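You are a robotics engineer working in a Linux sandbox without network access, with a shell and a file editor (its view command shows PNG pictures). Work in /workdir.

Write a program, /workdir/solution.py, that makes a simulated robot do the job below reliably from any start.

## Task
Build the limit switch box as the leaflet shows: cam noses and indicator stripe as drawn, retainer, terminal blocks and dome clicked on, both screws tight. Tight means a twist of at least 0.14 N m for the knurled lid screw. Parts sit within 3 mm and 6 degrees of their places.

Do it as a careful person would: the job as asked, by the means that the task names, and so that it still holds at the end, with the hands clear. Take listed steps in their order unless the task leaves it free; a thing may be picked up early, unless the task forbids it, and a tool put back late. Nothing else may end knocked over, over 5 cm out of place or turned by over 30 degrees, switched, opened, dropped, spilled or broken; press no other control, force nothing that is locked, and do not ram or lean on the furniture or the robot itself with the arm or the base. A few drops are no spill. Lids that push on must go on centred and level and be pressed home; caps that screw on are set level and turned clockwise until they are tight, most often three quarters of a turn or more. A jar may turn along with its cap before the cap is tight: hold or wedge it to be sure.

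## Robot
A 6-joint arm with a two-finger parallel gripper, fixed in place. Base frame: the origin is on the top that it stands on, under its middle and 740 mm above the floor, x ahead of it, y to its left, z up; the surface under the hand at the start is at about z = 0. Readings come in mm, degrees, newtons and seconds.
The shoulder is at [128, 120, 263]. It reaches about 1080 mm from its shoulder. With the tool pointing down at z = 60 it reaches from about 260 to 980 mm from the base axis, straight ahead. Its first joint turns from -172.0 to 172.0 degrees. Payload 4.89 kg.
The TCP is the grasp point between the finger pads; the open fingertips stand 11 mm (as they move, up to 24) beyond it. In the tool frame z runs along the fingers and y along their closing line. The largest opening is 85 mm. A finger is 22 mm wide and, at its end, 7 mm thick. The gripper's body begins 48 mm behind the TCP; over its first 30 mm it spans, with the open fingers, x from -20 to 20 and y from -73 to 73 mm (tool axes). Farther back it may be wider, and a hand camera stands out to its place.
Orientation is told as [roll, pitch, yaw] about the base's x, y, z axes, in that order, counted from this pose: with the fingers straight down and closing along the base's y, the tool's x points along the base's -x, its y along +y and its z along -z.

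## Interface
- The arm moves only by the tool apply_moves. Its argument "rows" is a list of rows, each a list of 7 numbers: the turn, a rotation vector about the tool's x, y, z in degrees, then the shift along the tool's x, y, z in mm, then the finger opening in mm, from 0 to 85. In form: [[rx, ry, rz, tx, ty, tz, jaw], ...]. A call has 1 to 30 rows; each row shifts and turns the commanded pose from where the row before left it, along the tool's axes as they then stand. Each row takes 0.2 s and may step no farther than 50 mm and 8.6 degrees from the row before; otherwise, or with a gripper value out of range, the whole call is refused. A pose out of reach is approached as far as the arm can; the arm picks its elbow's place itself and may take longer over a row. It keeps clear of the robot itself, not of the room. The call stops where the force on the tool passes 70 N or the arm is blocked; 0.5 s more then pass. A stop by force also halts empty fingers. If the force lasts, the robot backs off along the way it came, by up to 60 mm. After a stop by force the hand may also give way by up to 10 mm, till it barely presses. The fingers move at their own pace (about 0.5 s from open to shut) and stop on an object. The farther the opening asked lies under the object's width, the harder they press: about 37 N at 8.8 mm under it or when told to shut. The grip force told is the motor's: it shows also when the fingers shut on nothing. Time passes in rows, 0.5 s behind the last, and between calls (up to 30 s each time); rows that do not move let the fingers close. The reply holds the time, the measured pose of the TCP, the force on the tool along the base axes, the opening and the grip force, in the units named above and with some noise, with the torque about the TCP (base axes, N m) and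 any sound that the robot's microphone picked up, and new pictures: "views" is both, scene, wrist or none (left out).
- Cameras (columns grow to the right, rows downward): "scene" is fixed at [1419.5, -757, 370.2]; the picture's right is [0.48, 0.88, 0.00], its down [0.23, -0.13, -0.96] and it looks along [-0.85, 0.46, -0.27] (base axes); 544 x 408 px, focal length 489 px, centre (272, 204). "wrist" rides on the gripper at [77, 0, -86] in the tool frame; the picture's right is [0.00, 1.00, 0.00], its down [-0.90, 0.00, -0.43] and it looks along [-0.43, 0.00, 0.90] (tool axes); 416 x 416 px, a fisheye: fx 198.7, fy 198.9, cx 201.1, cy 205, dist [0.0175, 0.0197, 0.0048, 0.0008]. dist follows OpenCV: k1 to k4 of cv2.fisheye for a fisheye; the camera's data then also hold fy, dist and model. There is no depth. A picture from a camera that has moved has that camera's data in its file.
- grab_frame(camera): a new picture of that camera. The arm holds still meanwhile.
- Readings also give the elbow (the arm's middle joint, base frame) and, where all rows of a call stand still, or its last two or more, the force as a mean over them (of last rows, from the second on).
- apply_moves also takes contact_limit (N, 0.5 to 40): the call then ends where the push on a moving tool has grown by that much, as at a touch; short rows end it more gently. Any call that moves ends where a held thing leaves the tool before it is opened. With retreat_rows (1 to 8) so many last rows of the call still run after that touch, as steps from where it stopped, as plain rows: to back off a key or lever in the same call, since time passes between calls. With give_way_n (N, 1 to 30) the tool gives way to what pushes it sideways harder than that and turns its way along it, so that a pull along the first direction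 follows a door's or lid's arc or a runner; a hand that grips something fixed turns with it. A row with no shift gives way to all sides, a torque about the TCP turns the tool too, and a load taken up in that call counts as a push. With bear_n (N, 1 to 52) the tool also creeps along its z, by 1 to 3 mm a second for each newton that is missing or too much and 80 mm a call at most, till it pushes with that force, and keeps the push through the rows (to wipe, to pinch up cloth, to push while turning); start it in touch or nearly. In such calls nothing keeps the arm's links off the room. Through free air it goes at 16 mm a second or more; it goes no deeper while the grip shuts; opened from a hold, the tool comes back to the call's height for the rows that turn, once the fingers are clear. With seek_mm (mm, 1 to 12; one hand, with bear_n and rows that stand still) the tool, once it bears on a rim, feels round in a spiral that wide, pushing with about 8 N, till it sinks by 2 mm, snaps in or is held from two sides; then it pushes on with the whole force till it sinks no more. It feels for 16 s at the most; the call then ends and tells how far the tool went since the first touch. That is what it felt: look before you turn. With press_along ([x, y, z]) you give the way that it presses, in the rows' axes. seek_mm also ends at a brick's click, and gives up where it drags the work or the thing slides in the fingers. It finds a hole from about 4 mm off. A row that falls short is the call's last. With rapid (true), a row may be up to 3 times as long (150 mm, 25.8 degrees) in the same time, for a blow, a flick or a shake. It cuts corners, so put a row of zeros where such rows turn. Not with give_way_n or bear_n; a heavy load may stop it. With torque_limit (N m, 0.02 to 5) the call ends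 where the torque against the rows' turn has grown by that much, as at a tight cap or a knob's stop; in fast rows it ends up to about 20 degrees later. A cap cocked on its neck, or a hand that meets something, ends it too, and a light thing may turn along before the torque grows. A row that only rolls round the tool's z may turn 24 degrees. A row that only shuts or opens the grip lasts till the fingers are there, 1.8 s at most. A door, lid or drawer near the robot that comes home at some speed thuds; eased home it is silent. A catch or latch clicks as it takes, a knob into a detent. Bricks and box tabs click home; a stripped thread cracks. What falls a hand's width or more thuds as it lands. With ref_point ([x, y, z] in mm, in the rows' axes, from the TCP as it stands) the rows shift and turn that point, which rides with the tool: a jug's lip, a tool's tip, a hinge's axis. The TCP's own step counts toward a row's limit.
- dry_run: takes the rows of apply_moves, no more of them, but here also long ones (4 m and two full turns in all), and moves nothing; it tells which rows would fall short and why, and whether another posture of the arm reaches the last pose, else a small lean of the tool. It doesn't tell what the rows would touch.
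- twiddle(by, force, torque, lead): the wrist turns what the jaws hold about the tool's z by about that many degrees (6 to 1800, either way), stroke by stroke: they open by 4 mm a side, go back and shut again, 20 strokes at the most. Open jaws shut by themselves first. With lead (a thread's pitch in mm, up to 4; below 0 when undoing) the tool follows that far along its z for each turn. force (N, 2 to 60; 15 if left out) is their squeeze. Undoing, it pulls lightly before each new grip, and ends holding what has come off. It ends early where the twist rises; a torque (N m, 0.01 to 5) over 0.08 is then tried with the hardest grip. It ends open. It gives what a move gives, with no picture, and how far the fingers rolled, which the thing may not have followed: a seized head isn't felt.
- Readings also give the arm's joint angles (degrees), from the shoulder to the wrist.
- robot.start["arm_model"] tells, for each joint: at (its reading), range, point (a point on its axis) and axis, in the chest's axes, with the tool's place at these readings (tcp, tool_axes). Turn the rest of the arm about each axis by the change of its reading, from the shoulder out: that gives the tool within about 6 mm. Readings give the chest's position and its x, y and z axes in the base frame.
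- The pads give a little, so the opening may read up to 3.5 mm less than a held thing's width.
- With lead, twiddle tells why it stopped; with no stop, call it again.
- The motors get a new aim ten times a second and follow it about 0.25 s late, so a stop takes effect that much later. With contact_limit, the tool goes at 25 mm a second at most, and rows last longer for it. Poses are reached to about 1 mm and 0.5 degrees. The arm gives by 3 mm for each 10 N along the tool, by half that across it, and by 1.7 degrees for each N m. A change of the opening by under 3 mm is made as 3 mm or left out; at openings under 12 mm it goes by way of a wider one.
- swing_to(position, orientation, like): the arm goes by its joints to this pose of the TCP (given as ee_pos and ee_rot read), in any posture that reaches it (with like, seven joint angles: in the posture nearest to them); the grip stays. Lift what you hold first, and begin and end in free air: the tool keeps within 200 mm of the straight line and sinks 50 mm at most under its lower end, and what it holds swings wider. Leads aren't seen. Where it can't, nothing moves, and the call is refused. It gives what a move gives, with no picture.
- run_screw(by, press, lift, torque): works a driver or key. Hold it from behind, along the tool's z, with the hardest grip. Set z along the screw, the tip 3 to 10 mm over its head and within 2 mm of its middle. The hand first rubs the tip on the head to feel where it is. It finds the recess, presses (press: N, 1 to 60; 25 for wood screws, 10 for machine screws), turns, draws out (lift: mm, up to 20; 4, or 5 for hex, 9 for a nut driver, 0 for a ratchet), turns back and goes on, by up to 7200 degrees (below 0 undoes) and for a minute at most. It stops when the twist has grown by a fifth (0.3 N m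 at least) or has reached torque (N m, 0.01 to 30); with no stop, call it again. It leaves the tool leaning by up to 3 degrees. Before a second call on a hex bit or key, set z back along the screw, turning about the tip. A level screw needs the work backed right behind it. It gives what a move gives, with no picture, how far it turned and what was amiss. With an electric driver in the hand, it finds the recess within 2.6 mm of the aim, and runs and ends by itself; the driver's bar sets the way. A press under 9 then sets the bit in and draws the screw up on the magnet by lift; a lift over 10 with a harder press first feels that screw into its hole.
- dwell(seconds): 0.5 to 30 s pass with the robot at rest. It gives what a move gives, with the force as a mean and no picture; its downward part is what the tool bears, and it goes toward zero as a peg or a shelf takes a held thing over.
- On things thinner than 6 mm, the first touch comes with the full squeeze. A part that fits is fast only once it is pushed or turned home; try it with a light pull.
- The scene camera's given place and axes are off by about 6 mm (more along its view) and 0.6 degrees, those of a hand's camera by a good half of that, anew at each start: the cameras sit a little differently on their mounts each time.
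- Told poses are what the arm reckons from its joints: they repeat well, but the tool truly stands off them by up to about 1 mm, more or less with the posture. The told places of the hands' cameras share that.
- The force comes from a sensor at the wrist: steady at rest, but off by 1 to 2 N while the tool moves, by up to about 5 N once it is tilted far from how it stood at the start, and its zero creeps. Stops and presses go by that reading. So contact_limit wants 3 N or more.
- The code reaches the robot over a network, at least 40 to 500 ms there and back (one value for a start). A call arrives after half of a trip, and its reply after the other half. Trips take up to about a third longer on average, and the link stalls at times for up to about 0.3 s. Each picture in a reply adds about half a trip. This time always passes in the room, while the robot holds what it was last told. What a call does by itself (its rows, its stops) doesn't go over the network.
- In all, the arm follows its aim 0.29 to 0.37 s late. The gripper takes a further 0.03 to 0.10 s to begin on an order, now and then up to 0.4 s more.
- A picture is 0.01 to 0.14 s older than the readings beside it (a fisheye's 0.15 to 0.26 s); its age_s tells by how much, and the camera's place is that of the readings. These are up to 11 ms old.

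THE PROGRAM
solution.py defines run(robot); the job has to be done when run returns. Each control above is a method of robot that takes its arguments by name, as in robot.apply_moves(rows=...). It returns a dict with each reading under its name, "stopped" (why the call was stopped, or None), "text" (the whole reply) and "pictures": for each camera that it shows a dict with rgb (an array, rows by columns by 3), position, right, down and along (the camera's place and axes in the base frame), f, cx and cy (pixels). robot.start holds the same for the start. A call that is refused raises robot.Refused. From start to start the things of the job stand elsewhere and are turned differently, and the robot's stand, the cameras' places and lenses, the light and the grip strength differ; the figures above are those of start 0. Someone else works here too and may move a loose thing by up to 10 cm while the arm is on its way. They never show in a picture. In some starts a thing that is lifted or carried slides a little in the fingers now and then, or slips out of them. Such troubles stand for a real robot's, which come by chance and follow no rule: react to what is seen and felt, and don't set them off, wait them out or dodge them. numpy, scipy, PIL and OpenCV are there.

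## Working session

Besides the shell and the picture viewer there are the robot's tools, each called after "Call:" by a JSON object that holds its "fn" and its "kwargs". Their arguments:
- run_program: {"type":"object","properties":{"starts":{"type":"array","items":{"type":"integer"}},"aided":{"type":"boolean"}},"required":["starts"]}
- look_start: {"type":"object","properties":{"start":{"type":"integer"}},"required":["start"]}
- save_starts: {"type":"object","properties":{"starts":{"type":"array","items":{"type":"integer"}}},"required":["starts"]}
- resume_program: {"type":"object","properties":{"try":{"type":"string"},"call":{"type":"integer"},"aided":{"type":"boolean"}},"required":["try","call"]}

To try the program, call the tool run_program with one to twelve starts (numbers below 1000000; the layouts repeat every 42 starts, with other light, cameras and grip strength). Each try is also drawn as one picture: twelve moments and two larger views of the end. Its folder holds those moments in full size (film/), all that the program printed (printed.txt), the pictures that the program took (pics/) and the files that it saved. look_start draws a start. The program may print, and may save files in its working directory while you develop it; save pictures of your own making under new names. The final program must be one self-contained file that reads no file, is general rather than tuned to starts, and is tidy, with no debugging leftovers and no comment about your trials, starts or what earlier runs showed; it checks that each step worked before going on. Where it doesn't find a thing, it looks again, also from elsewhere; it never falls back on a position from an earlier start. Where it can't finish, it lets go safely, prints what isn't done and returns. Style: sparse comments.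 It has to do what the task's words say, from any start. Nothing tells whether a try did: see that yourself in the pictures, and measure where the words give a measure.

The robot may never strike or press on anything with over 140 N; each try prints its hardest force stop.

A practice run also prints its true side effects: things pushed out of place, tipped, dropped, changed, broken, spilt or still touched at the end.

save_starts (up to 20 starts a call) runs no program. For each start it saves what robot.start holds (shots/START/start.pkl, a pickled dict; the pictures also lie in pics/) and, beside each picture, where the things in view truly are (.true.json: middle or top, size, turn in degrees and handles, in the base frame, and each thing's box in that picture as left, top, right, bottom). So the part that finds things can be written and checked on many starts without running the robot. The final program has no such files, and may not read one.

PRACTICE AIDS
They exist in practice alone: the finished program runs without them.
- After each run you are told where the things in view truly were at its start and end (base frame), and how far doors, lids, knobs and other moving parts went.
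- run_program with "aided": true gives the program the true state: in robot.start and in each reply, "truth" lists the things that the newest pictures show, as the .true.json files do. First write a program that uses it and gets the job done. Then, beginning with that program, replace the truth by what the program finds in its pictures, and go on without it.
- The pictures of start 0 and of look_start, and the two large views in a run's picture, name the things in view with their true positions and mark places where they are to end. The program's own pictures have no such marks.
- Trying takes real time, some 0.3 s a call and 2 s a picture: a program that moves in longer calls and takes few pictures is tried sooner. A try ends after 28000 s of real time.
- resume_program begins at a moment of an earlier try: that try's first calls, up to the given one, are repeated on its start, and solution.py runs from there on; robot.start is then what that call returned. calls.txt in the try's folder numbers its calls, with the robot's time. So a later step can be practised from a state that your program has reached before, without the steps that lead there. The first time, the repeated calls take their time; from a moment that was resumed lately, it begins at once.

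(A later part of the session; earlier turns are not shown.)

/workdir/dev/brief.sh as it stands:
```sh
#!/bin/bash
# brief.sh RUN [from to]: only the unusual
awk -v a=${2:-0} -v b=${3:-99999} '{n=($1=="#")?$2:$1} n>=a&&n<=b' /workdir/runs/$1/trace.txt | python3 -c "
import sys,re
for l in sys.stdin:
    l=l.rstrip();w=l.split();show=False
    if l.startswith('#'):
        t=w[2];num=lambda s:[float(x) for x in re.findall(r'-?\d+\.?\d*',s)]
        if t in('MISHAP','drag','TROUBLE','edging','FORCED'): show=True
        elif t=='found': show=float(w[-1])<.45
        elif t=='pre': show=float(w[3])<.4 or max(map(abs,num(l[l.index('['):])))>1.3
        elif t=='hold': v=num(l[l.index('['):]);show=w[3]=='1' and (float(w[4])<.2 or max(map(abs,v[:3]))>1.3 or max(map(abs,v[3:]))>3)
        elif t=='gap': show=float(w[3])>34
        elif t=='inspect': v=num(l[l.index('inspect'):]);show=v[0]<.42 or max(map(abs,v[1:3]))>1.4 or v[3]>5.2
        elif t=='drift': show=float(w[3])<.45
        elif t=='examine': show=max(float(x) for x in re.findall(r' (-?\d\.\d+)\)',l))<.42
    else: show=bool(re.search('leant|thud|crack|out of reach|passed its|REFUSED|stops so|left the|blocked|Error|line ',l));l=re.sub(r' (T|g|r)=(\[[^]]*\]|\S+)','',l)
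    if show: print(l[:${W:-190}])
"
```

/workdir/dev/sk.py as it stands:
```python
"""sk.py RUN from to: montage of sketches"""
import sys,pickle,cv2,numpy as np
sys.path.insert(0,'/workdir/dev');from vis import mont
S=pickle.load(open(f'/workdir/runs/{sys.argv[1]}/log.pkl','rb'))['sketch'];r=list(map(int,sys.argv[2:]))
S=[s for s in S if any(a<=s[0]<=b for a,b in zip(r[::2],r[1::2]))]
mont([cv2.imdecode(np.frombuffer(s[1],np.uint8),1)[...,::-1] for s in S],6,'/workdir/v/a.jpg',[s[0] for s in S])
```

Call:
{"fn": "run_program", "kwargs": {"starts": [202,210,226,478,357,234,235,236,237,238,239,240], "aided": true}}

```text
start 202: the program ran to its end; ended at 1874 s after 763 calls; force stops 0; side effects: none; picture: runs/032_start202/film.png
truly, at the start (base frame, mm): shaft bush middle [565.0, -491.0, 9.0], turned 49.0 degrees; cam shaft middle [665.0, -255.0, 51.0], turned 0.0 degrees; red cam middle [473.0, -300.0, 5.0], turned -150.0 degrees; cam spacer middle [647.0, -367.0, 5.0], turned -135.0 degrees; green cam middle [894.0, -409.0, 5.0], turned 97.0 degrees; microswitch middle [210.0, -302.0, 5.0], turned 165.0 degrees; microswitch middle [297.0, -631.0, 5.0], turned -13.0 degrees; switch insulator middle [323.0, -474.0, 4.0], turned 115.0 degrees; switch box lid middle [451.0, -595.0, 30.0], turned -72.0 degrees; indicator drum middle [454.0, -246.0, 8.0], turned 33.0 degrees; switch retainer middle [265.0, -556.0, 6.0], turned 27.0 degrees; grey terminal block middle [548.0, -583.0, 8.0], turned -175.0 degrees; blue terminal block middle [762.0, -87.0, 8.0], turned -85.0 degrees; yellow terminal block middle [644.0, -454.0, 8.0], turned 57.0 degrees; knurled lid screw middle [840.0, -562.0, 6.0], turned -107.0 degrees; knurled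 lid screw middle [693.0, -530.0, 6.0], turned -33.0 degrees
truly, at the end (base frame, mm): switch box lid middle [500.0, -370.0, 64.0], turned 0.0 degrees; indicator drum middle [500.0, -370.0, 101.0], turned 0.0 degrees; knurled lid screw middle [572.0, -370.0, 59.0], turned 85.0 degrees; knurled lid screw middle [428.0, -370.0, 59.0], turned 117.0 degrees; clear dome middle [500.0, -370.0, 102.0], turned -108.0 degrees; limit switch box leaflet middle [374.0, -45.0, 133.0], turned 7.0 degrees
The limit switch box is built.
calls 763 pics 222 real 2196 cpu 174 done 17 mishaps 2

start 210: the program ran to its end; ended at 1741 s after 635 calls; force stops 0; side effects: none; picture: runs/032_start210/film.png
truly, at the start (base frame, mm): shaft bush middle [542.0, -410.0, 9.0], turned 140.0 degrees; cam shaft middle [715.0, -205.0, 51.0], turned 0.0 degrees; red cam middle [772.0, -499.0, 5.0], turned 19.0 degrees; cam spacer middle [708.0, -455.0, 5.0], turned -35.0 degrees; green cam middle [745.0, -348.0, 5.0], turned 97.0 degrees; microswitch middle [595.0, -541.0, 5.0], turned 81.0 degrees; microswitch middle [474.0, -175.0, 5.0], turned 122.0 degrees; switch insulator middle [449.0, -422.0, 4.0], turned 57.0 degrees; switch box lid middle [290.0, -202.0, 30.0], turned -7.0 degrees; indicator drum middle [919.0, -429.0, 8.0], turned 111.0 degrees; switch retainer middle [311.0, -418.0, 6.0], turned -5.0 degrees; grey terminal block middle [859.0, -245.0, 8.0], turned -103.0 degrees; blue terminal block middle [913.0, -107.0, 8.0], turned 170.0 degrees; yellow terminal block middle [914.0, -56.0, 8.0], turned 177.0 degrees; knurled lid screw middle [731.0, -153.0, 6.0], turned -67.0 degrees; knurled lid screw middle [894.0, -336.0, 6.0], turned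 118.0 degrees
truly, at the end (base frame, mm): switch box lid middle [550.0, -320.0, 64.0], turned 0.0 degrees; indicator drum middle [551.0, -320.0, 101.0], turned 180.0 degrees; knurled lid screw middle [622.0, -320.0, 59.0], turned 88.0 degrees; knurled lid screw middle [478.0, -320.0, 59.0], turned 118.0 degrees; clear dome middle [550.0, -320.0, 102.0], turned 120.0 degrees; limit switch box leaflet middle [555.0, 14.0, 133.0], turned -2.0 degrees
The limit switch box is built.
calls 635 pics 180 real 2061 cpu 152 done 17 mishaps 0

start 226: the program ran to its end; ended at 1651 s after 704 calls; force stops 0; side effects: none; picture: runs/032_start226/film.png
truly, at the start (base frame, mm): shaft bush middle [342.0, -836.0, 9.0], turned -59.0 degrees; cam shaft middle [445.0, -665.0, 51.0], turned -90.0 degrees; red cam middle [196.0, -520.0, 5.0], turned 117.0 degrees; cam spacer middle [196.0, -755.0, 5.0], turned -155.0 degrees; green cam middle [135.0, -732.0, 5.0], turned 175.0 degrees; microswitch middle [345.0, -215.0, 5.0], turned -23.0 degrees; switch insulator middle [313.0, -347.0, 4.0], turned -90.0 degrees; switch box lid middle [133.0, -414.0, 30.0], turned 177.0 degrees; indicator drum middle [522.0, -723.0, 8.0], turned -12.0 degrees; switch retainer middle [229.0, -259.0, 6.0], turned -127.0 degrees; grey terminal block middle [279.0, -812.0, 8.0], turned -61.0 degrees; blue terminal block middle [281.0, -672.0, 8.0], turned -148.0 degrees; yellow terminal block middle [141.0, -657.0, 8.0], turned 127.0 degrees; knurled lid screw middle [539.0, -863.0, 6.0], turned -33.0 degrees; knurled lid screw middle [350.0, -917.0, 6.0], turned 107.0 degrees; clear dome middle [452.0, -271.0, 13.0], turned -171.0 degrees
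truly, at the end (base frame, mm): cam shaft middle [330.0, -500.0, 58.0], turned -91.0 degrees; red cam middle [330.0, -497.0, 41.0], turned -90.0 degrees; cam spacer middle [330.0, -500.0, 50.0], turned -152.0 degrees; green cam middle [327.0, -500.0, 59.0], turned -91.0 degrees; microswitch middle [312.0, -514.0, 37.0], turned -168.0 degrees; microswitch middle [329.0, -463.0, 40.0], turned -90.0 degrees; switch insulator middle [313.0, -347.0, 4.0], turned -90.0 degrees; switch box lid middle [133.0, -414.0, 30.0], turned 177.0 degrees; indicator drum middle [522.0, -723.0, 8.0], turned -12.0 degrees; switch retainer middle [229.0, -259.0, 6.0], turned -127.0 degrees; grey terminal block middle [279.0, -812.0, 8.0], turned -61.0 degrees; blue terminal block middle [281.0, -672.0, 8.0], turned -148.0 degrees; yellow terminal block middle [141.0, -657.0, 8.0], turned 127.0 degrees; knurled lid screw middle [539.0, -863.0, 6.0], turned -33.0 degrees; knurled lid screw middle [350.0, -917.0, 6.0], turned 107.0 degrees; clear dome middle [452.0, -271.0, 13.0], turned -171.0 degrees
Trouble: the microswitch was not found.
Not fitted: microswitch, insulator, microswitch, retainer, blue terminal block, yellow terminal block, grey terminal block, lid, lid screw, lid screw, indicator drum, dome
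calls 704 pics 291 real 1750 cpu 212 done 5 mishaps 7

start 478: the program ran to its end; ended at 1272 s after 570 calls; force stops 0; side effects: none; picture: runs/032_start478/film.png
truly, at the start (base frame, mm): shaft bush middle [342.0, -836.0, 9.0], turned -59.0 degrees; cam shaft middle [445.0, -665.0, 51.0], turned -90.0 degrees; red cam middle [196.0, -520.0, 5.0], turned 117.0 degrees; cam spacer middle [196.0, -755.0, 5.0], turned -155.0 degrees; green cam middle [135.0, -732.0, 5.0], turned 175.0 degrees; microswitch middle [213.0, -54.0, 5.0], turned 176.0 degrees; microswitch middle [345.0, -215.0, 5.0], turned -23.0 degrees; switch insulator middle [313.0, -347.0, 4.0], turned -90.0 degrees; switch box lid middle [133.0, -414.0, 30.0], turned 177.0 degrees; indicator drum middle [522.0, -723.0, 8.0], turned -12.0 degrees; switch retainer middle [229.0, -259.0, 6.0], turned -127.0 degrees; grey terminal block middle [279.0, -812.0, 8.0], turned -61.0 degrees; blue terminal block middle [281.0, -672.0, 8.0], turned -148.0 degrees; yellow terminal block middle [141.0, -657.0, 8.0], turned 127.0 degrees; knurled lid screw middle [539.0, -863.0, 6.0], turned -33.0 degrees; knurled lid screw middle [350.0, -917.0, 6.0], turned 107.0 degrees
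truly, at the end (base frame, mm): switch box lid middle [330.0, -500.0, 64.0], turned -90.0 degrees; indicator drum middle [522.0, -723.0, 8.0], turned -12.0 degrees; knurled lid screw middle [539.0, -863.0, 6.0], turned -33.0 degrees; knurled lid screw middle [350.0, -917.0, 6.0], turned 107.0 degrees; clear dome middle [452.0, -271.0, 13.0], turned -171.0 degrees; limit switch box leaflet middle [619.0, -452.0, 133.0], turned -99.0 degrees
Trouble: the lid screw can't be reached.
Not fitted: lid screw, lid screw, indicator drum, dome
calls 570 pics 174 real 1560 cpu 145 done 13 mishaps 8

start 357: the program ran to its end; ended at 393 s after 172 calls; force stops 0; side effects: none; picture: runs/032_start357/film.png
truly, at the start (base frame, mm): shaft bush middle [751.0, 420.0, 9.0], turned -142.0 degrees; cam shaft middle [544.0, 325.0, 51.0], turned 45.0 degrees; red cam middle [598.0, 46.0, 5.0], turned 81.0 degrees; cam spacer middle [720.0, 87.0, 5.0], turned 86.0 degrees; green cam middle [905.0, 345.0, 5.0], turned 153.0 degrees; microswitch middle [607.0, 266.0, 5.0], turned 24.0 degrees; microswitch middle [281.0, -259.0, 5.0], turned -25.0 degrees; switch insulator middle [363.0, 91.0, 4.0], turned 47.0 degrees; switch box lid middle [450.0, -98.0, 30.0], turned 117.0 degrees; indicator drum middle [684.0, 522.0, 8.0], turned -66.0 degrees; switch retainer middle [186.0, -109.0, 6.0], turned 17.0 degrees; grey terminal block middle [375.0, 146.0, 8.0], turned -124.0 degrees; blue terminal block middle [782.0, 373.0, 8.0], turned 139.0 degrees; yellow terminal block middle [667.0, 336.0, 8.0], turned -100.0 degrees; knurled lid screw middle [737.0, 316.0, 6.0], turned 30.0 degrees; knurled lid screw middle [365.0, 239.0, 6.0], turned 174.0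 degrees
truly, at the end (base frame, mm): shaft bush middle [749.0, 212.0, 9.0], turned -117.0 degrees; cam shaft middle [544.0, 325.0, 51.0], turned 45.0 degrees; red cam middle [598.0, 46.0, 5.0], turned 81.0 degrees; cam spacer middle [720.0, 87.0, 5.0], turned 86.0 degrees; green cam middle [905.0, 345.0, 5.0], turned 153.0 degrees; microswitch middle [607.0, 266.0, 5.0], turned 24.0 degrees; microswitch middle [281.0, -259.0, 5.0], turned -25.0 degrees; switch insulator middle [363.0, 91.0, 4.0], turned 47.0 degrees; switch box lid middle [450.0, -98.0, 30.0], turned 117.0 degrees; indicator drum middle [684.0, 522.0, 8.0], turned -66.0 degrees; switch retainer middle [186.0, -109.0, 6.0], turned 17.0 degrees; grey terminal block middle [375.0, 146.0, 8.0], turned -124.0 degrees; blue terminal block middle [782.0, 373.0, 8.0], turned 139.0 degrees; yellow terminal block middle [667.0, 336.0, 8.0], turned -100.0 degrees; knurled lid screw middle [737.0, 316.0, 6.0], turned 30.0 degrees; knurled lid screw middle [365.0, 239.0, 6.0], turned 174.0 degrees
Trouble: the bush can't be brought into a pose in which it can be taken.
Not fitted: bush, shaft, red cam, spacer, green cam, microswitch, insulator, microswitch, retainer, blue terminal block, yellow terminal block, grey terminal block, lid, lid screw, lid screw, indicator drum, dome
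calls 172 pics 51 real 471 cpu 56 done 0 mishaps 0

start 234: the program ran to its end; ended at 1171 s after 535 calls; force stops 0; side effects: none; picture: runs/032_start234/film.png
truly, at the start (base frame, mm): shaft bush middle [771.0, -360.0, 9.0], turned -85.0 degrees; cam shaft middle [785.0, -226.0, 51.0], turned -45.0 degrees; red cam middle [948.0, -368.0, 5.0], turned 18.0 degrees; cam spacer middle [731.0, -151.0, 5.0], turned -108.0 degrees; green cam middle [643.0, -368.0, 5.0], turned 131.0 degrees; microswitch middle [727.0, -274.0, 5.0], turned 6.0 degrees; microswitch middle [479.0, 117.0, 5.0], turned -121.0 degrees; switch insulator middle [514.0, -283.0, 4.0], turned 134.0 degrees; switch box lid middle [316.0, -169.0, 30.0], turned -29.0 degrees; indicator drum middle [711.0, -49.0, 8.0], turned -93.0 degrees; switch retainer middle [393.0, 80.0, 6.0], turned -64.0 degrees; grey terminal block middle [718.0, -401.0, 8.0], turned 34.0 degrees; blue terminal block middle [476.0, -391.0, 8.0], turned -144.0 degrees; yellow terminal block middle [680.0, -422.0, 8.0], turned -41.0 degrees; knurled lid screw middle [755.0, -466.0, 6.0], turned -117.0 degrees; knurled lid screw middle [521.0, -362.0, 6.0], turned 164.0 degrees
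truly, at the end (base frame, mm): cam shaft middle [587.0, -191.0, 58.0], turned -45.0 degrees; switch box lid middle [587.0, -191.0, 64.0], turned -45.0 degrees; indicator drum middle [711.0, -49.0, 8.0], turned -93.0 degrees; knurled lid screw middle [526.0, -140.0, 59.0], turned 137.0 degrees; knurled lid screw middle [521.0, -362.0, 6.0], turned 164.0 degrees; clear dome middle [669.0, -116.0, 13.0], turned -121.0 degrees; limit switch box leaflet middle [877.0, 8.0, 133.0], turned -46.0 degrees
Trouble: the lid screw could not be fitted.
Not fitted: lid screw, lid screw, indicator drum, dome
calls 535 pics 154 real 1621 cpu 112 done 13 mishaps 3

start 235: the program ran to its end; ended at 1682 s after 621 calls; force stops 0; side effects: none; picture: runs/032_start235/film.png
truly, at the start (base frame, mm): shaft bush middle [955.0, -193.0, 9.0], turned 20.0 degrees; cam shaft middle [785.0, -156.0, 51.0], turned -45.0 degrees; red cam middle [799.0, -94.0, 5.0], turned -40.0 degrees; cam spacer middle [737.0, -292.0, 5.0], turned 0.0 degrees; green cam middle [667.0, -32.0, 5.0], turned -8.0 degrees; microswitch middle [440.0, 38.0, 5.0], turned -28.0 degrees; microswitch middle [605.0, 61.0, 5.0], turned -22.0 degrees; switch insulator middle [275.0, 130.0, 4.0], turned -122.0 degrees; switch box lid middle [318.0, -54.0, 30.0], turned -38.0 degrees; indicator drum middle [599.0, -300.0, 8.0], turned 93.0 degrees; switch retainer middle [372.0, 162.0, 6.0], turned -66.0 degrees; grey terminal block middle [635.0, -258.0, 8.0], turned -34.0 degrees; blue terminal block middle [508.0, 17.0, 8.0], turned -81.0 degrees; yellow terminal block middle [652.0, -367.0, 8.0], turned -175.0 degrees; knurled lid screw middle [797.0, -231.0, 6.0], turned 103.0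 degrees; knurled lid screw middle [705.0, -65.0, 6.0], turned -122.0 degrees
truly, at the end (base frame, mm): switch box lid middle [587.0, -120.0, 64.0], turned -45.0 degrees; indicator drum middle [587.0, -120.0, 101.0], turned 135.0 degrees; knurled lid screw middle [638.0, -171.0, 59.0], turned -141.0 degrees; knurled lid screw middle [536.0, -69.0, 59.0], turned 161.0 degrees; clear dome middle [587.0, -120.0, 102.0], turned -171.0 degrees; limit switch box leaflet middle [837.0, 82.0, 133.0], turned -51.0 degrees
The limit switch box is built.
calls 621 pics 176 real 2008 cpu 153 done 17 mishaps 0

start 236: the simulator could not run this start; take another

start 237: the program ran to its end; ended at 1655 s after 793 calls; force stops 0; side effects: none; picture: runs/032_start237/film.png
truly, at the start (base frame, mm): shaft bush middle [750.0, -333.0, 9.0], turned 167.0 degrees; cam shaft middle [665.0, -255.0, 51.0], turned 0.0 degrees; red cam middle [718.0, -493.0, 5.0], turned 29.0 degrees; cam spacer middle [850.0, -376.0, 5.0], turned 33.0 degrees; green cam middle [875.0, -226.0, 5.0], turned 144.0 degrees; microswitch middle [532.0, -548.0, 5.0], turned -110.0 degrees; microswitch middle [473.0, -466.0, 5.0], turned 10.0 degrees; switch insulator middle [119.0, -350.0, 4.0], turned 158.0 degrees; switch box lid middle [273.0, -358.0, 30.0], turned -164.0 degrees; indicator drum middle [867.0, -155.0, 8.0], turned 170.0 degrees; switch retainer middle [193.0, -488.0, 6.0], turned -2.0 degrees; grey terminal block middle [991.0, -398.0, 8.0], turned -140.0 degrees; blue terminal block middle [483.0, -211.0, 8.0], turned 84.0 degrees; yellow terminal block middle [962.0, -224.0, 8.0], turned -140.0 degrees; knurled lid screw middle [826.0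, -313.0, 6.0], turned -9.0 degrees; knurled lid screw middle [702.0, -413.0, 6.0], turned -25.0 degrees
truly, at the end (base frame, mm): shaft bush middle [500.0, -370.0, 27.0], turned -162.0 degrees; cam shaft middle [500.0, -370.0, 58.0], turned 0.0 degrees; red cam middle [498.0, -370.0, 41.0], turned 0.0 degrees; cam spacer middle [500.0, -370.0, 50.0], turned 62.0 degrees; green cam middle [500.0, -373.0, 59.0], turned 0.0 degrees; microswitch middle [463.0, -370.0, 40.0], turned 0.0 degrees; microswitch middle [462.0, -370.0, 58.0], turned 0.0 degrees; switch insulator middle [460.0, -370.0, 49.0], turned -179.0 degrees; switch box lid middle [273.0, -358.0, 30.0], turned -164.0 degrees; indicator drum middle [867.0, -155.0, 8.0], turned 170.0 degrees; switch retainer middle [460.0, -370.0, 69.0], turned 1.0 degrees; grey terminal block middle [538.0, -348.0, 37.0], turned 180.0 degrees; blue terminal block middle [538.0, -370.0, 36.0], turned 179.0 degrees; yellow terminal block middle [538.0, -392.0, 36.0], turned -180.0 degrees; knurled lid screw middle [826.0, -313.0, 6.0], turned -9.0 degrees; knurled lid screw middle [702.0, -413.0, 6.0], turned -25.0 degrees
Trouble: the grey terminal block could not be fitted.
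Not fitted: grey terminal block, lid, lid screw, lid screw, indicator drum, dome
calls 793 pics 215 real 2053 cpu 116 done 11 mishaps 0

start 238: the program ran to its end; ended at 1922 s after 690 calls; force stops 0; side effects: none; picture: runs/032_start238/film.png
truly, at the start (base frame, mm): shaft bush middle [509.0, -492.0, 9.0], turned -152.0 degrees; cam shaft middle [715.0, -205.0, 51.0], turned 0.0 degrees; red cam middle [760.0, -560.0, 5.0], turned 171.0 degrees; cam spacer middle [558.0, -200.0, 5.0], turned 72.0 degrees; green cam middle [825.0, -357.0, 5.0], turned -122.0 degrees; microswitch middle [347.0, -149.0, 5.0], turned 121.0 degrees; microswitch middle [356.0, -336.0, 5.0], turned -67.0 degrees; switch insulator middle [316.0, -398.0, 4.0], turned -173.0 degrees; switch box lid middle [208.0, -244.0, 30.0], turned -176.0 degrees; indicator drum middle [825.0, -113.0, 8.0], turned -41.0 degrees; switch retainer middle [202.0, -482.0, 6.0], turned -1.0 degrees; grey terminal block middle [730.0, -293.0, 8.0], turned -83.0 degrees; blue terminal block middle [479.0, -442.0, 8.0], turned 157.0 degrees; yellow terminal block middle [881.0, -465.0, 8.0], turned 119.0 degrees; knurled lid screw middle [700.0, -440.0, 6.0], turned 78.0 degrees; knurled lid screw middle [912.0, -238.0, 6.0], turned 6.0 degrees
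truly, at the end (base frame, mm): switch box lid middle [550.0, -320.0, 64.0], turned 180.0 degrees; indicator drum middle [549.0, -320.0, 101.0], turned 2.0 degrees; knurled lid screw middle [478.0, -320.0, 59.0], turned 114.0 degrees; knurled lid screw middle [622.0, -320.0, 59.0], turned 151.0 degrees; clear dome middle [550.0, -320.0, 102.0], turned -127.0 degrees; limit switch box leaflet middle [496.0, 16.0, 133.0], turned 3.0 degrees
The limit switch box is built.
calls 690 pics 199 real 2254 cpu 153 done 17 mishaps 1

start 239: the program ran to its end; ended at 1987 s after 738 calls; force stops 0; side effects: none; picture: runs/032_start239/film.png
truly, at the start (base frame, mm): shaft bush middle [617.0, -344.0, 9.0], turned 53.0 degrees; cam shaft middle [615.0, -255.0, 51.0], turned 0.0 degrees; red cam middle [755.0, -357.0, 5.0], turned 95.0 degrees; cam spacer middle [813.0, -407.0, 5.0], turned -19.0 degrees; green cam middle [622.0, -472.0, 5.0], turned 34.0 degrees; microswitch middle [278.0, -415.0, 5.0], turned -170.0 degrees; microswitch middle [143.0, -465.0, 5.0], turned -121.0 degrees; switch insulator middle [84.0, -368.0, 4.0], turned -87.0 degrees; switch box lid middle [337.0, -665.0, 30.0], turned -7.0 degrees; indicator drum middle [443.0, -190.0, 8.0], turned -107.0 degrees; switch retainer middle [159.0, -395.0, 6.0], turned 21.0 degrees; grey terminal block middle [843.0, -320.0, 8.0], turned -16.0 degrees; blue terminal block middle [643.0, -406.0, 8.0], turned -147.0 degrees; yellow terminal block middle [671.0, -537.0, 8.0], turned 20.0 degrees; knurled lid screw middle [797.0, -236.0, 6.0], turned 19.0 degrees; knurled lid screw middle [742.0, -503.0, 6.0], turned 129.0 degrees
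truly, at the end (base frame, mm): switch box lid middle [450.0, -370.0, 64.0], turned 0.0 degrees; indicator drum middle [450.0, -371.0, 101.0], turned -180.0 degrees; knurled lid screw middle [522.0, -370.0, 59.0], turned 81.0 degrees; knurled lid screw middle [378.0, -370.0, 59.0], turned 114.0 degrees; clear dome middle [450.0, -370.0, 102.0], turned 97.0 degrees; limit switch box leaflet middle [473.0, -28.0, 133.0], turned 5.0 degrees
The limit switch box is built.
calls 738 pics 218 real 2300 cpu 175 done 17 mishaps 3

start 240: the program ran to its end; ended at 1902 s after 704 calls; force stops 0; side effects: none; picture: runs/032_start240/film.png
truly, at the start (base frame, mm): shaft bush middle [441.0, -474.0, 9.0], turned 103.0 degrees; cam shaft middle [565.0, -255.0, 51.0], turned 0.0 degrees; red cam middle [614.0, -508.0, 5.0], turned -11.0 degrees; cam spacer middle [288.0, -479.0, 5.0], turned 26.0 degrees; green cam middle [724.0, -165.0, 5.0], turned 145.0 degrees; microswitch middle [280.0, -299.0, 5.0], turned -91.0 degrees; microswitch middle [323.0, -536.0, 5.0], turned -23.0 degrees; switch insulator middle [200.0, -308.0, 4.0], turned 28.0 degrees; switch box lid middle [170.0, -403.0, 30.0], turned 3.0 degrees; indicator drum middle [695.0, -573.0, 8.0], turned -37.0 degrees; switch retainer middle [41.0, -476.0, 6.0], turned 15.0 degrees; grey terminal block middle [766.0, -607.0, 8.0], turned -9.0 degrees; blue terminal block middle [686.0, -117.0, 8.0], turned 163.0 degrees; yellow terminal block middle [627.0, -197.0, 8.0], turned -119.0 degrees; knurled lid screw middle [410.0, -276.0, 6.0], turned 97.0 degrees; knurled lid screw middle [616.0, -419.0, 6.0], turned 55.0 degrees
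truly, at the end (base frame, mm): switch box lid middle [400.0, -370.0, 64.0], turned 0.0 degrees; indicator drum middle [400.0, -370.0, 101.0], turned 0.0 degrees; knurled lid screw middle [472.0, -370.0, 59.0], turned 85.0 degrees; knurled lid screw middle [328.0, -370.0, 59.0], turned 95.0 degrees; clear dome middle [400.0, -370.0, 102.0], turned 81.0 degrees; limit switch box leaflet middle [423.0, -33.0, 133.0], turned -2.0 degrees
The limit switch box is built.
calls 704 pics 202 real 2269 cpu 145 done 17 mishaps 0
```

```bash
cd /workdir; for s in 237 234 357; do echo == $s; bash dev/brief.sh 032_start$s | head -30; done; cat dev/f.sh
```

```text
== 237
# 214 hold 1 0.51 [-1.9 -0.3 -0. ] [-0.   0.  -0.8]
# 240 hold 1 0.46 [-1.8  0.1 -0. ] [-0.  -0.   0.3]
# 245 gap 34.5 [0.3 0.4]
# 256 inspect microswitch 0.41 [ 0.1 -0.4  1.9] [-0.1 -0.2  1. ]
# 496 inspect grey terminal block 0.57 [-1.5 -1.2  2.3] [-0.4  0.4  0.8]
# 506 inspect grey terminal block 0.51 [-1.4 -2.   1.2] [-0.4 -0.4  0.7]
# 528 inspect grey terminal block 0.55 [-1.4 -2.   2.9] [-0.7  0.2  0.8]
# 550 inspect grey terminal block 0.56 [-0.7 -2.1  2.1] [-0.2  0.  -0.4]
# 560 inspect grey terminal block 0.54 [-1.2 -1.9  1. ] [-0.2  0.4 -0.3]
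# 579 inspect grey terminal block 0.59 [-0.9 -1.9  2.1] [-0.5  0.4  1.6]
# 589 inspect grey terminal block 0.56 [-0.8 -2.1  1.3] [-0.7  0.1  2. ]
# 598 drift 0.43 [-0.8  1.2  0.2] 0.04
# 611 inspect grey terminal block 0.52 [-0.7 -2.2  2. ] [-0.1  0.2  0.4]
# 620 drift 0.38 [-0.9  0.9  0.1] 0.05
# 633 inspect grey terminal block 0.51 [-0.7 -2.3  2.8] [-0.9 -0.2  0.5]
# 652 inspect grey terminal block 0.56 [-0.9 -2.6  1.1] [-0.7  0.3  0.9]
# 661 drift 0.39 [-1.2  0.9 -0. ] -0.01
# 674 inspect grey terminal block 0.51 [-0.8 -2.3  1.9] [-0.3  0.1  0.9]
# 693 inspect grey terminal block 0.54 [-1.  -2.3  2. ] [-0.5  0.1  0.6]
# 702 drift 0.33 [-0.9 -0.5  0.2] 0.07
# 713 inspect grey terminal block 0.54 [-0.9 -2.5  0.7] [-0.7  0.1  1.1]
# 722 drift 0.37 [-0.9  0.3  0.2] 0.01
# 735 inspect grey terminal block 0.54 [-1.2 -2.4  0.6] [-0.7  0.5  1. ]
# 754 inspect grey terminal block 0.49 [-0.8 -2.4  0.3] [0. 0. 1.]
# 776 inspect grey terminal block 0.55 [-0.8 -2.5  1.8] [-0.3  0.3  0.1]
# 776 TROUBLE Traceback (most recent call last):
== 234
# 67 inspect bush 0.69 [ 0.6 -0.1  6.5] [-0.3 -0.1 -0. ]
# 205 hold 1 0.16 [ 0.  -0.1  0. ] [ 0. -0. -0.]
# 205 MISHAP the microswitch has slid in the fingers
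# 271 hold 1 0.16 [ 0.1 -0.1  0. ] [ 0.  -0.   0.2]
# 271 MISHAP the microswitch has slid in the fingers
# 492 pre 0.55 0.57 [-1.9  0.6 -0.2]
# 496 hold 1 0.57 [0.3 1.7 0.2] [-0.1 -0.   0.1]
# 502 gap 53.5 [ 0.1 -0.2]
# 505 gap 50.5 [ 0.2 -0. ]
# 508 gap 48.8 [0.  0.2]
# 519 inspect lid screw 0.52 [-4.5 -2.3 -2.8] [ 2.5 -0.6 -0. ]
# 521 pre 0.6 0.52 [-2.2 -1.9  0.1]
# 521 MISHAP the lid screw is not where it was
# 525 inspect lid screw 0.34 [-1.3 -6.9 -3.1] [-1.4 -1.   0. ]
# 534 inspect lid screw 0.46 [-2.9 -4.9 -1.9] [ 0.3 -2.3  0. ]
# 534 TROUBLE Traceback (most recent call last):
== 357
15 apply_m {n:13, j:85} t=34.5 p=[142.9, 353.2, 598.9] F=[0.0, 0.4, -0.8] o=85.3 out of reach, approached as far as the arm can: row 10 (row 10: the arm would meet the robot's body; short by
17 apply_m {n:19, j:85} t=36.3 p=[142.5, 353.0, 598.8] F=[0.2, 0.0, -0.7] o=85.3 out of reach, approached as far as the arm can: row 3 (row 3: the arm would meet the robot's body; short by 0
19 apply_m {n:29, j:85} t=37.5 p=[142.5, 353.0, 598.8] F=[0.5, 0.1, -0.9] o=85.3 out of reach, approached as far as the arm can: row 1 (row 1: the arm would meet the robot's body; short by 0
# 171 TROUBLE Traceback (most recent call last):
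awk -v a=$2 -v b=$3 '{n=($1=="#")?$2:$1} n>=a&&n<=b' /workdir/runs/$1/trace.txt | sed 's/ T=\[[^]]*\]//; s/ t=[0-9.]*//; s/apply_m //; s/contact_limit/cl/' | cut -c1-${4:-150}; echo
```

```bash
cd /workdir && grep "^#" runs/032_start237/trace.txt | awk '$2>=395 && $2<=510' | cut -c1-170; echo; grep "^#" runs/032_start237/trace.txt | grep "inspect\|drift" | head -24 | cut -c1-120
```

```text
# 396 inspect blue terminal block 0.6 [ 0.  -1.1  1.8] [ 0.3 -1.  -1.4]
# 399 press 18 71.1 True
# 405 inspect blue terminal block 0.56 [-0.2 -0.8  1. ] [ 0.5 -0.8 -1.2]
# 405 CHECKPOINT 10 t 876.5 real 1145 cpu 72
# 409 examine [ 966.2 -221.2   12. ] {bush:(0.22 0.22), yellow t:(0.7 0.7), indicato:(0.28 0.28)}
# 409 found yellow terminal block [ 969.5 -233.5    9. ] -140 90 0.7
# 409 staging 58 -24 58 38
# 411 pre 0.57 0.7 [ 0.1 -0.1 -0.1]
# 414 closed 24.0 23.9 51.7
# 423 examine [ 522.7 -555.9   11.5] {yellow t:(0.71 0.71)}
# 423 found yellow terminal block [ 522.4 -557.6    1.6] 151 0 0.71
# 423 fitting 3 0 0 38
# 425 pre 0.69 0.71 [-0.1 -0.  -0.2]
# 428 closed 24.0 23.9 51.7
# 429 hold 1 0.49 [-0.8  0.1  0. ] [ 0. -0. -0.]
# 432 hold 1 0.49 [-0.1  0.3  0. ] [ 0. -0. -0.]
# 432 hold 29 0.53 [-0.8  0.   0. ] [-0.  -0.7 -0.2]
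# 432 drift 0.69 [-1.2 -1.   0.5] 0.07
# 434 gap 2.1 [ 0.2 -0.4]
# 435 press 18 65.4 True
# 442 inspect yellow terminal block 0.66 [-0.9 -0.7  1.2] [ 0.2 -0.3  0. ]
# 442 CHECKPOINT 11 t 955.9 real 1230 cpu 82
# 447 examine [ 996.2 -398.8   12. ] {shaft:(0.11 0.11), microswi:(0.23 0.23), grey ter:(0.57 0.57), lid scre:(0.18 0.18), dome:(0.2 0.2)}
# 447 found grey terminal block [ 997.8 -408.1    9.1] -140 90 0.57
# 447 staging 280 32 32 44
# 449 pre 0.69 0.57 [ 0.2  0.2 -0. ]
# 452 closed 22.0 22.1 51.4
# 462 examine [ 521.4 -556.3    9.4] {grey ter:(0.48 0.48)}
# 462 found grey terminal block [ 514.4 -566.7    8.7] 161 90 0.48
# 462 staging 58 -24 58 38
# 464 pre 0.5 0.48 [ 0.9 -0.7 -0.2]
# 467 closed 24.0 23.9 51.7
# 476 examine [ 521.3 -555.9   10.6] {grey ter:(0.53 0.53)}
# 476 found grey terminal block [ 520.9 -557.3    1.4] 130 0 0.53
# 476 fitting 4 0 0 38
# 478 pre 0.47 0.53 [ 0.1 -0.1  0.1]
# 481 closed 24.0 23.9 51.4
# 482 hold 1 0.36 [-0.9 -0.1 -0. ] [ 0.   0.  -0.6]
# 485 hold 1 0.38 [-0.2  0.4 -0. ] [0.  0.  0.1]
# 485 hold 29 0.41 [-0.3  0.1  0. ] [-0.  -0.1 -0.1]
# 485 drift 0.59 [-1.3 -0.7  0.6] 0.2
# 487 gap 4.1 [ 0.1 -0.3]
# 488 press 18 66.7 False
# 496 inspect grey terminal block 0.57 [-1.5 -1.2  2.3] [-0.4  0.4  0.8]
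# 499 press 18 71.9 False
# 500 press 30 70.9 True
# 506 inspect grey terminal block 0.51 [-1.4 -2.   1.2] [-0.4 -0.4  0.7]
# 508 pre 0.51 0.51 [0.5 0.3 0.2]

# 109 drift 0.7 [-0.1 -0.4  0.3] -0.02
# 120 inspect bush 0.7 [-0.1 -1.2  4.4] [ 0.1  0.  -0. ]
# 132 inspect bush 0.69 [ 0.2 -1.  -0.1] [-0.1 -0.1 -0. ]
# 145 drift 0.8 [ 0.3 -0.6  0.1] 0.02
# 155 inspect shaft 0.48 [ 0.3 -1.2  0.1] [-0.1  0.3  0.2]
# 168 drift 0.7 [ 0.9 -0.3  0.6] 0.08
# 181 inspect red cam 0.55 [-1.1  1.2  0.7] [ 0.5 -0.1 -0.4]
# 194 drift 0.72 [ 0.9 -0.3  0.6] 0.06
# 204 inspect spacer 0.58 [ 0.8 -1.1  2.4] [-0.2  0.2 -0. ]
# 217 drift 0.74 [ 1.  -0.5  0.4] -0.07
# 230 inspect green cam 0.57 [0.7 1.1 1.1] [-0.1  0.3 -1.9]
# 243 drift 0.73 [ 0.4 -0.4  0.5] 0.06
# 256 inspect microswitch 0.41 [ 0.1 -0.4  1.9] [-0.1 -0.2  1. ]
# 284 drift 0.65 [0.1 0.2 0.5] 0.02
# 294 inspect insulator 0.72 [-0.  -0.4  1.3] [0.5 0.1 0.3]
# 307 drift 0.72 [0.1 0.2 0.6] -0.01
# 320 inspect microswitch 0.45 [ 0.2 -0.2  2.2] [ 0.1 -0.4  1.1]
# 333 drift 0.73 [0.8 0.2 0.8] -0.01
# 346 inspect retainer 0.71 [0.2 0.  4.6] [-0.   0.8  1.2]
# 356 inspect retainer 0.68 [-0.9  0.1  0.6] [0.4 0.3 1.4]
# 383 drift 0.86 [-0.7 -1.   0.4] 0.01
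# 396 inspect blue terminal block 0.6 [ 0.  -1.1  1.8] [ 0.3 -1.  -1.4]
# 405 inspect blue terminal block 0.56 [-0.2 -0.8  1. ] [ 0.5 -0.8 -1.2]
# 432 drift 0.69 [-1.2 -1.   0.5] 0.07
```

```bash
cd /workdir && sh dev/f.sh 032_start234 486 535 175
```

```text
486 pic 141
# 486 inspect lid 0.72 [ 0.2 -0.6 -0.3] [-0.1  0.  -0.1]
# 486 CHECKPOINT 13 t 1028.2 real 1336 cpu 98
487 {n:13, j:85} p=[785.9, -441.6, 90.3] r=[0.0, -15.3, 40.1] F=[-0.02, -0.7, -0.38] o=85.2 g=0.1 
488 pic 142
489 {n:19, j:85} p=[764.6, -499.6, 90.4] r=[0.1, -15.0, -80.0] F=[0.18, -0.03, -0.43] o=85.2 g=0.1 
490 pic 143
# 490 examine [ 757.5 -465.    12. ] {shaft:(0.3 0.3), insulato:(0.34 0.32), grey ter:(0.21 0.21), lid scre:(0.57 0.57), dome:(0.21 0.21)}
# 490 found lid screw [ 741.2 -496.6   -1.5] 151 82 0.57
# 490 fitting 52 40 -42 31
491 {n:24, j:31} p=[775.3, -427.5, 63.8] r=[-0.1, 39.8, 64.2] F=[0.59, -0.48, -1.04] o=30.9 g=0.1 
492 pic 144
# 492 pre 0.55 0.57 [-1.9  0.6 -0.2]
493 {n:4, j:31} p=[774.4, -427.8, 52.3] r=[-0.1, 39.8, 64.2] F=[0.32, -0.53, -1.13] o=30.9 g=0.1 
494 {cl:6, n:8, j:31} p=[774.1, -427.7, 25.1] r=[0.0, 39.8, 64.2] F=[-0.1, -0.4, 0.63] o=30.9 g=1.0 
495 {n:3, j:0} p=[774.7, -427.3, 25.8] r=[-0.1, 39.9, 64.2] F=[0.75, -0.1, 2.41] o=17.1 g=43.9 
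# 495 closed 17.2 17.1 43.9
496 pic 145
# 496 hold 1 0.57 [0.3 1.7 0.2] [-0.1 -0.   0.1]
497 {n:5, j:0} p=[774.0, -427.7, 64.2] r=[0.0, 39.8, 64.2] F=[-0.3, -0.88, -1.5] o=17.1 g=44.0 
498 {n:24, j:0} p=[523.0, -131.3, 168.2] r=[-0.5, -41.5, -44.6] F=[-0.7, 0.52, -0.42] o=17.1 g=43.3 
499 {n:4, j:0} p=[525.3, -130.8, 168.0] r=[-0.5, -41.5, -44.6] F=[-0.48, 0.26, -0.52] o=17.1 g=43.2 
500 pic 146
# 500 hold 1 0.46 [-0.2  0.3 -0. ] [-0.   0.   0.2]
# 500 hold 29 0.47 [-0.4  0.   0. ] [ 0.  -0.1 -0.3]
# 500 drift 0.69 [-0.2  0.5  0.5] -0.1
501 {n:4, j:0} p=[524.1, -130.1, 162.6] r=[-0.5, -41.5, -44.6] F=[-1.01, 0.19, -0.66] o=17.1 g=43.8 
502 {cl:5, n:16, j:0} p=[524.4, -130.2, 158.6] r=[-0.5, -41.6, -44.6] F=[-0.5, 0.1, 0.2] o=17.1 g=43.9 stopped in row 4: touch
# 502 gap 53.5 [ 0.1 -0.2]
503 {bear_n:10, seek_mm:4, n:3, j:0} p=[524.3, -130.1, 155.7] r=[-0.4, -42.2, -44.2] F=[-0.45, 0.19, 6.72] o=17.1 g=43.8 the tool went since the first touch: [0.0, 0.1, -2.6]
504 {bear_n:2, n:4, j:0} p=[524.4, -130.1, 155.7] r=[-0.6, -42.1, -43.7] F=[-0.37, 0.11, 3.35] o=17.1 g=43.6 
505 {cl:5, n:14, j:0} p=[524.5, -130.0, 155.6] r=[-0.5, -42.0, -43.7] F=[-0.4, 0.3, 0.7] o=17.1 g=43.1 stopped in row 3: touch
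# 505 gap 50.5 [ 0.2 -0. ]
506 {bear_n:10, seek_mm:4, n:3, j:0} p=[524.0, -129.6, 153.8] r=[-0.5, -42.2, -43.8] F=[-0.54, -0.03, 6.79] o=17.1 g=44.3 the tool went since the first touch: [-0.2, 0.4, -2.0
507 {bear_n:2, n:4, j:0} p=[524.2, -129.8, 153.9] r=[-0.6, -42.0, -42.9] F=[-0.17, 0.29, 2.8] o=17.1 g=43.8 
508 {cl:5, n:13, j:0} p=[524.3, -129.8, 153.9] r=[-0.6, -42.0, -42.9] F=[0.2, 0.4, 0.4] o=17.1 g=43.4 stopped in row 2: touch
# 508 gap 48.8 [0.  0.2]
509 {bear_n:10, seek_mm:5, n:3, j:0} p=[518.6, -132.2, 101.6] r=[-3.1, -39.7, -41.4] F=[-1.3, 0.39, 4.29] o=17.1 g=44.1 the tool went since the first touch: [-5.7, -2.5, -52.2
510 {bear_n:2, n:4, j:0} p=[518.6, -132.1, 101.5] r=[-3.0, -39.9, -41.4] F=[-0.93, 0.33, 1.67] o=17.1 g=43.7 
511 {cl:5, n:1, j:0} p=[518.6, -132.2, 101.6] r=[-3.0, -39.7, -41.4] F=[-0.5, 0.4, -0.1] o=17.1 g=44.2 
# 511 gap -3.5 [-5.7 -2.2]
512 {bear_n:8.0, n:8, j:0} p=[518.5, -132.1, 101.4] r=[-3.0, -40.2, -41.4] F=[-1.28, 0.46, 7.3] o=17.1 g=43.9 
# 512 press 8.0 101.4 False
513 {bear_n:2, n:5, j:0} p=[518.5, -132.1, 101.6] r=[-3.0, -39.7, -41.4] F=[-0.49, 0.05, 2.38] o=17.1 g=43.7 
514 {n:3, j:23} p=[518.2, -132.2, 100.7] r=[-3.0, -39.7, -41.4] F=[-0.82, 0.05, -0.28] o=23.1 g=0.0 
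515 {n:7, j:23} p=[518.9, -132.3, 181.4] r=[-3.0, -39.7, -41.4] F=[-0.43, 0.57, -0.89] o=23.1 g=0.1 
516 {n:8, j:85} p=[562.7, -162.8, 136.9] r=[-0.2, -15.0, -39.9] F=[0.43, 0.0, -0.29] o=85.2 g=0.0 
517 pic 147
518 {n:12, j:85} p=[548.5, -135.7, 143.1] r=[-0.1, -30.1, 19.9] F=[-0.14, -0.53, -0.19] o=85.2 g=0.1 
519 pic 148
# 519 inspect lid screw 0.52 [-4.5 -2.3 -2.8] [ 2.5 -0.6 -0. ]
520 {n:13, j:24} p=[528.3, -140.3, 145.1] r=[-0.1, -0.1, -44.5] F=[0.72, -0.6, -0.32] o=23.7 g=0.1 
521 pic 149
# 521 pre 0.6 0.52 [-2.2 -1.9  0.1]
# 521 MISHAP the lid screw is not where it was
522 {n:6, j:85} p=[562.4, -162.7, 137.0] r=[0.0, -14.9, -40.1] F=[0.03, -0.33, 0.02] o=84.9 g=0.1 
523 pic 150
524 {n:12, j:85} p=[549.0, -135.9, 143.1] r=[-0.1, -29.9, 19.9] F=[-0.13, -0.63, -0.31] o=84.9 g=0.1 
525 pic 151
# 525 inspect lid screw 0.34 [-1.3 -6.9 -3.1] [-1.4 -1.   0. ]
526 {n:13, j:27} p=[535.5, -140.7, 133.1] r=[0.2, 0.0, -44.7] F=[0.58, -0.41, -0.34] o=27.3 g=0.0 
527 {cl:5, n:7, j:27} p=[535.6, -140.6, 115.6] r=[0.1, 0.1, -44.6] F=[1.2, -1.0, 0.4] o=27.3 g=0.3 stopped in row 7: touch
528 twiddle {by:1800, force:15, torque:0.21, lead:0.8} p=[535.5, -140.6, 115.8] r=[0.1, 0.1, -44.6] F=[0.59, -0.32, -0.27] o=0.0 g=33.2 fingers rolled: 0.0 | strokes: 0 | stop
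529 twiddle {by:1800, force:15, torque:0.21, lead:0.8} p=[535.5, -140.6, 115.8] r=[0.1, 0.1, -44.6] F=[0.53, -0.33, -0.41] o=0.0 g=33.4 fingers rolled: 0.0 | strokes: 0 | stop
530 {n:5, j:0} p=[535.7, -140.6, 156.2] r=[0.1, 0.1, -44.6] F=[0.31, -0.49, -0.89] o=0.0 g=33.3 
531 {n:6, j:85} p=[563.0, -163.4, 136.8] r=[-0.1, -14.8, -40.1] F=[0.44, -0.22, -0.44] o=85.2 g=0.0 
532 pic 152
533 {n:12, j:85} p=[548.9, -135.4, 142.8] r=[-0.2, -29.8, 20.1] F=[-0.03, -0.57, -0.46] o=85.2 g=0.1 
534 pic 153
# 534 inspect lid screw 0.46 [-2.9 -4.9 -1.9] [ 0.3 -2.3  0. ]
# 534 TROUBLE Traceback (most recent call last):
535 {n:7, j:85} p=[548.7, -135.0, 220.1] r=[-0.2, -29.8, 20.1] F=[-0.4, -0.09, -0.47] o=85.2 g=0.1 
```

```bash
cd /workdir && python3 dev/sk.py 032_start234 488 535; grep -m3 "^528\|^503\|^509" runs/032_start234/trace.txt | cut -c150-500
```

```text
17.1 g=43.8 the tool went since the first touch: [0.0, 0.1, -2.6]
.1 g=44.1 the tool went since the first touch: [-5.7, -2.5, -52.2] | stopped in row 3: it sank and bears again, or is held from two sides; the commanded pose is now the measured one
0] o=0.0 g=33.2 fingers rolled: 0.0 | strokes: 0 | stopped: the jaws are shut, and hold nothing
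```

View /workdir/v/a.jpg

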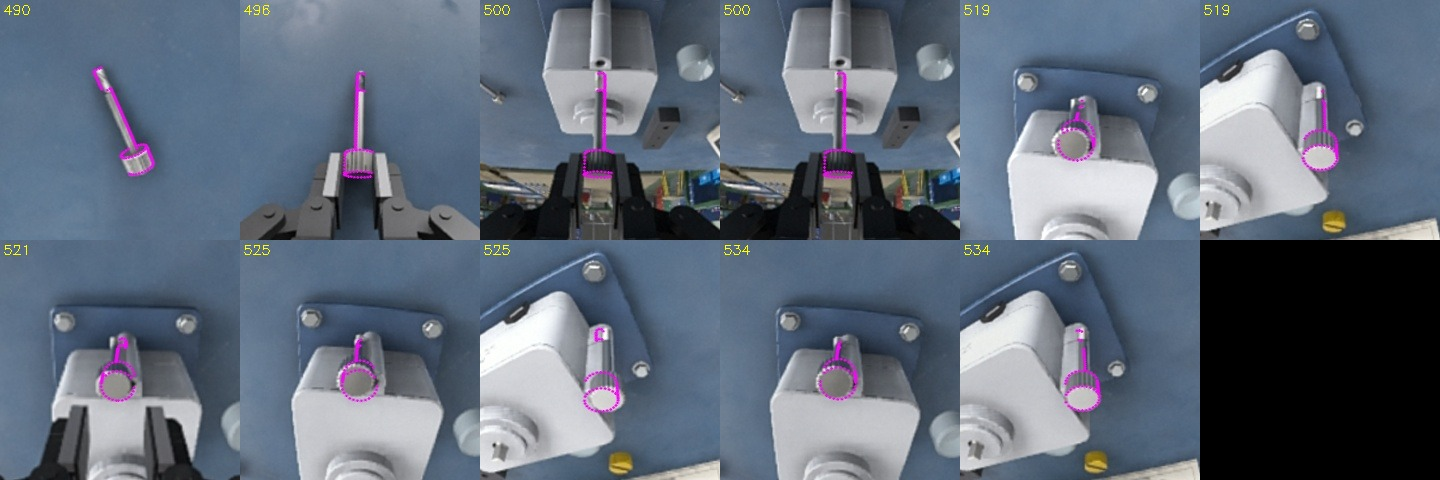

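```bash
cd /workdir && cat dev/lib.py; ls runs/032_start234/pics | head -4; ls runs/032_start234/pics | wc -l
```

```text
import glob,pickle,sys,json,time
sys.path.insert(0,'/workdir/dev')
from vis import mont,grid,plane
for _f in sorted(glob.glob('/workdir/src/*.py')): exec(compile(open(_f).read(),_f,'exec'))
def mk(l,mount):
    if 'tool' in l: T=l['tool']
    else:
        p=l['pic'];T=frame(p['position']);T[:3,:3]=Rotation.from_matrix(np.column_stack([p[k] for k in ('right','down','along')])).as_matrix();T=frame([.7,-.63,0])@T@inv(CAMERA)
    v=View(l['pic'],T,l['opening'],mount);v.tag=l['tag'];return v
def crop(v,P,half,n=400):
    c=v.project(np.array([P],float))[0];s=n/(2*half)
    M=np.array([[s,0,n/2-s*c[0]],[0,s,n/2-s*c[1]]])
    return cv2.warpAffine(v.rgb.astype(np.uint8),M,(n,n),flags=cv2.INTER_CUBIC),M
def draw(v,items,P=None,mm=None,n=400,seek=False):
    P=items[0][1][:3,3] if P is None else np.array(P,float)
    mm=mm or 1.35*np.abs(items[0][0].points).max()+4
    im,M=crop(v,P,min(208,mm*200/np.linalg.norm(P-v.eye)),n)
    for it in items:
        _,px,nr,w=v.contour(it[0],it[1],it[2] if len(it)>2 else ())
        for p in px@M[:,:2].T+M[:,2]: cv2.circle(im,(int(p[0]*8),int(p[1]*8)),8,(255,0,255),-1,cv2.LINE_AA,3)
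    return im
np.set_printoptions(suppress=True,precision=2,linewidth=170)
def note(*a): pass
def sketch(*a): pass
from PIL import Image
def load(run,a=0,b=99999):
    """views of a run by call number"""
    D=pickle.load(open(f'/workdir/runs/{run}/log.pkl','rb'));F=sorted(glob.glob(f'/workdir/runs/{run}/pics/*_wrist.png'),key=lambda f:int(f.split('/')[-1].split('_')[0]))
    F=F[-len(D['log']):];V={}
    for l,f in zip(D['log'],F):
        if a<=int(l['tag'])<=b: l['pic']['rgb']=np.array(Image.open(f).convert('RGB'));V[int(l['tag'])]=mk(l,l['mount'])
    return V,D['states']
_KINDS={k.name:k for k in (*SMALL_KINDS,LID)}
def bench_of(S):
    B=Bench(None);B.leaflet=np.array(S['leaflet']);B.tint=np.array(S['tint'])
    for k,p,c,f,sc in S['things']:
        kind=_KINDS.get(k) if isinstance(k,str) else None
        t=Thing(kind.shape if kind else HOUSING if k=='box' else STAND if k=='stand' else Shape().prism(np.array(k),0,24,0),np.array(p),kind,None if c is None else np.array(c),f,sc);B.things.append(t)
        if k=='box': B.box=t
        if k=='stand': B.stand=t
    B.mark_places();return B
def plan_pic(B,room,c,r=200,marks=()):
    h=room.tight;i=((np.array(c[:2])-room.CORNER)/2).astype(int);n=r//2
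    im=cv2.applyColorMap(np.clip(h[i[1]-n:i[1]+n,i[0]-n:i[0]+n]*3,0,255).astype(np.uint8),cv2.COLORMAP_TURBO)[...,::-1]
    im=cv2.resize(im,(600,600),interpolation=0)
    for P in marks:
        for p in P: cv2.circle(im,tuple(((p[:2]-c[:2]+r)*300/r).astype(int).tolist()),1,(255,255,255),-1)
    return im[::-1]
000_scene.json
000_scene.png
000_wrist.json
000_wrist.png
312
```

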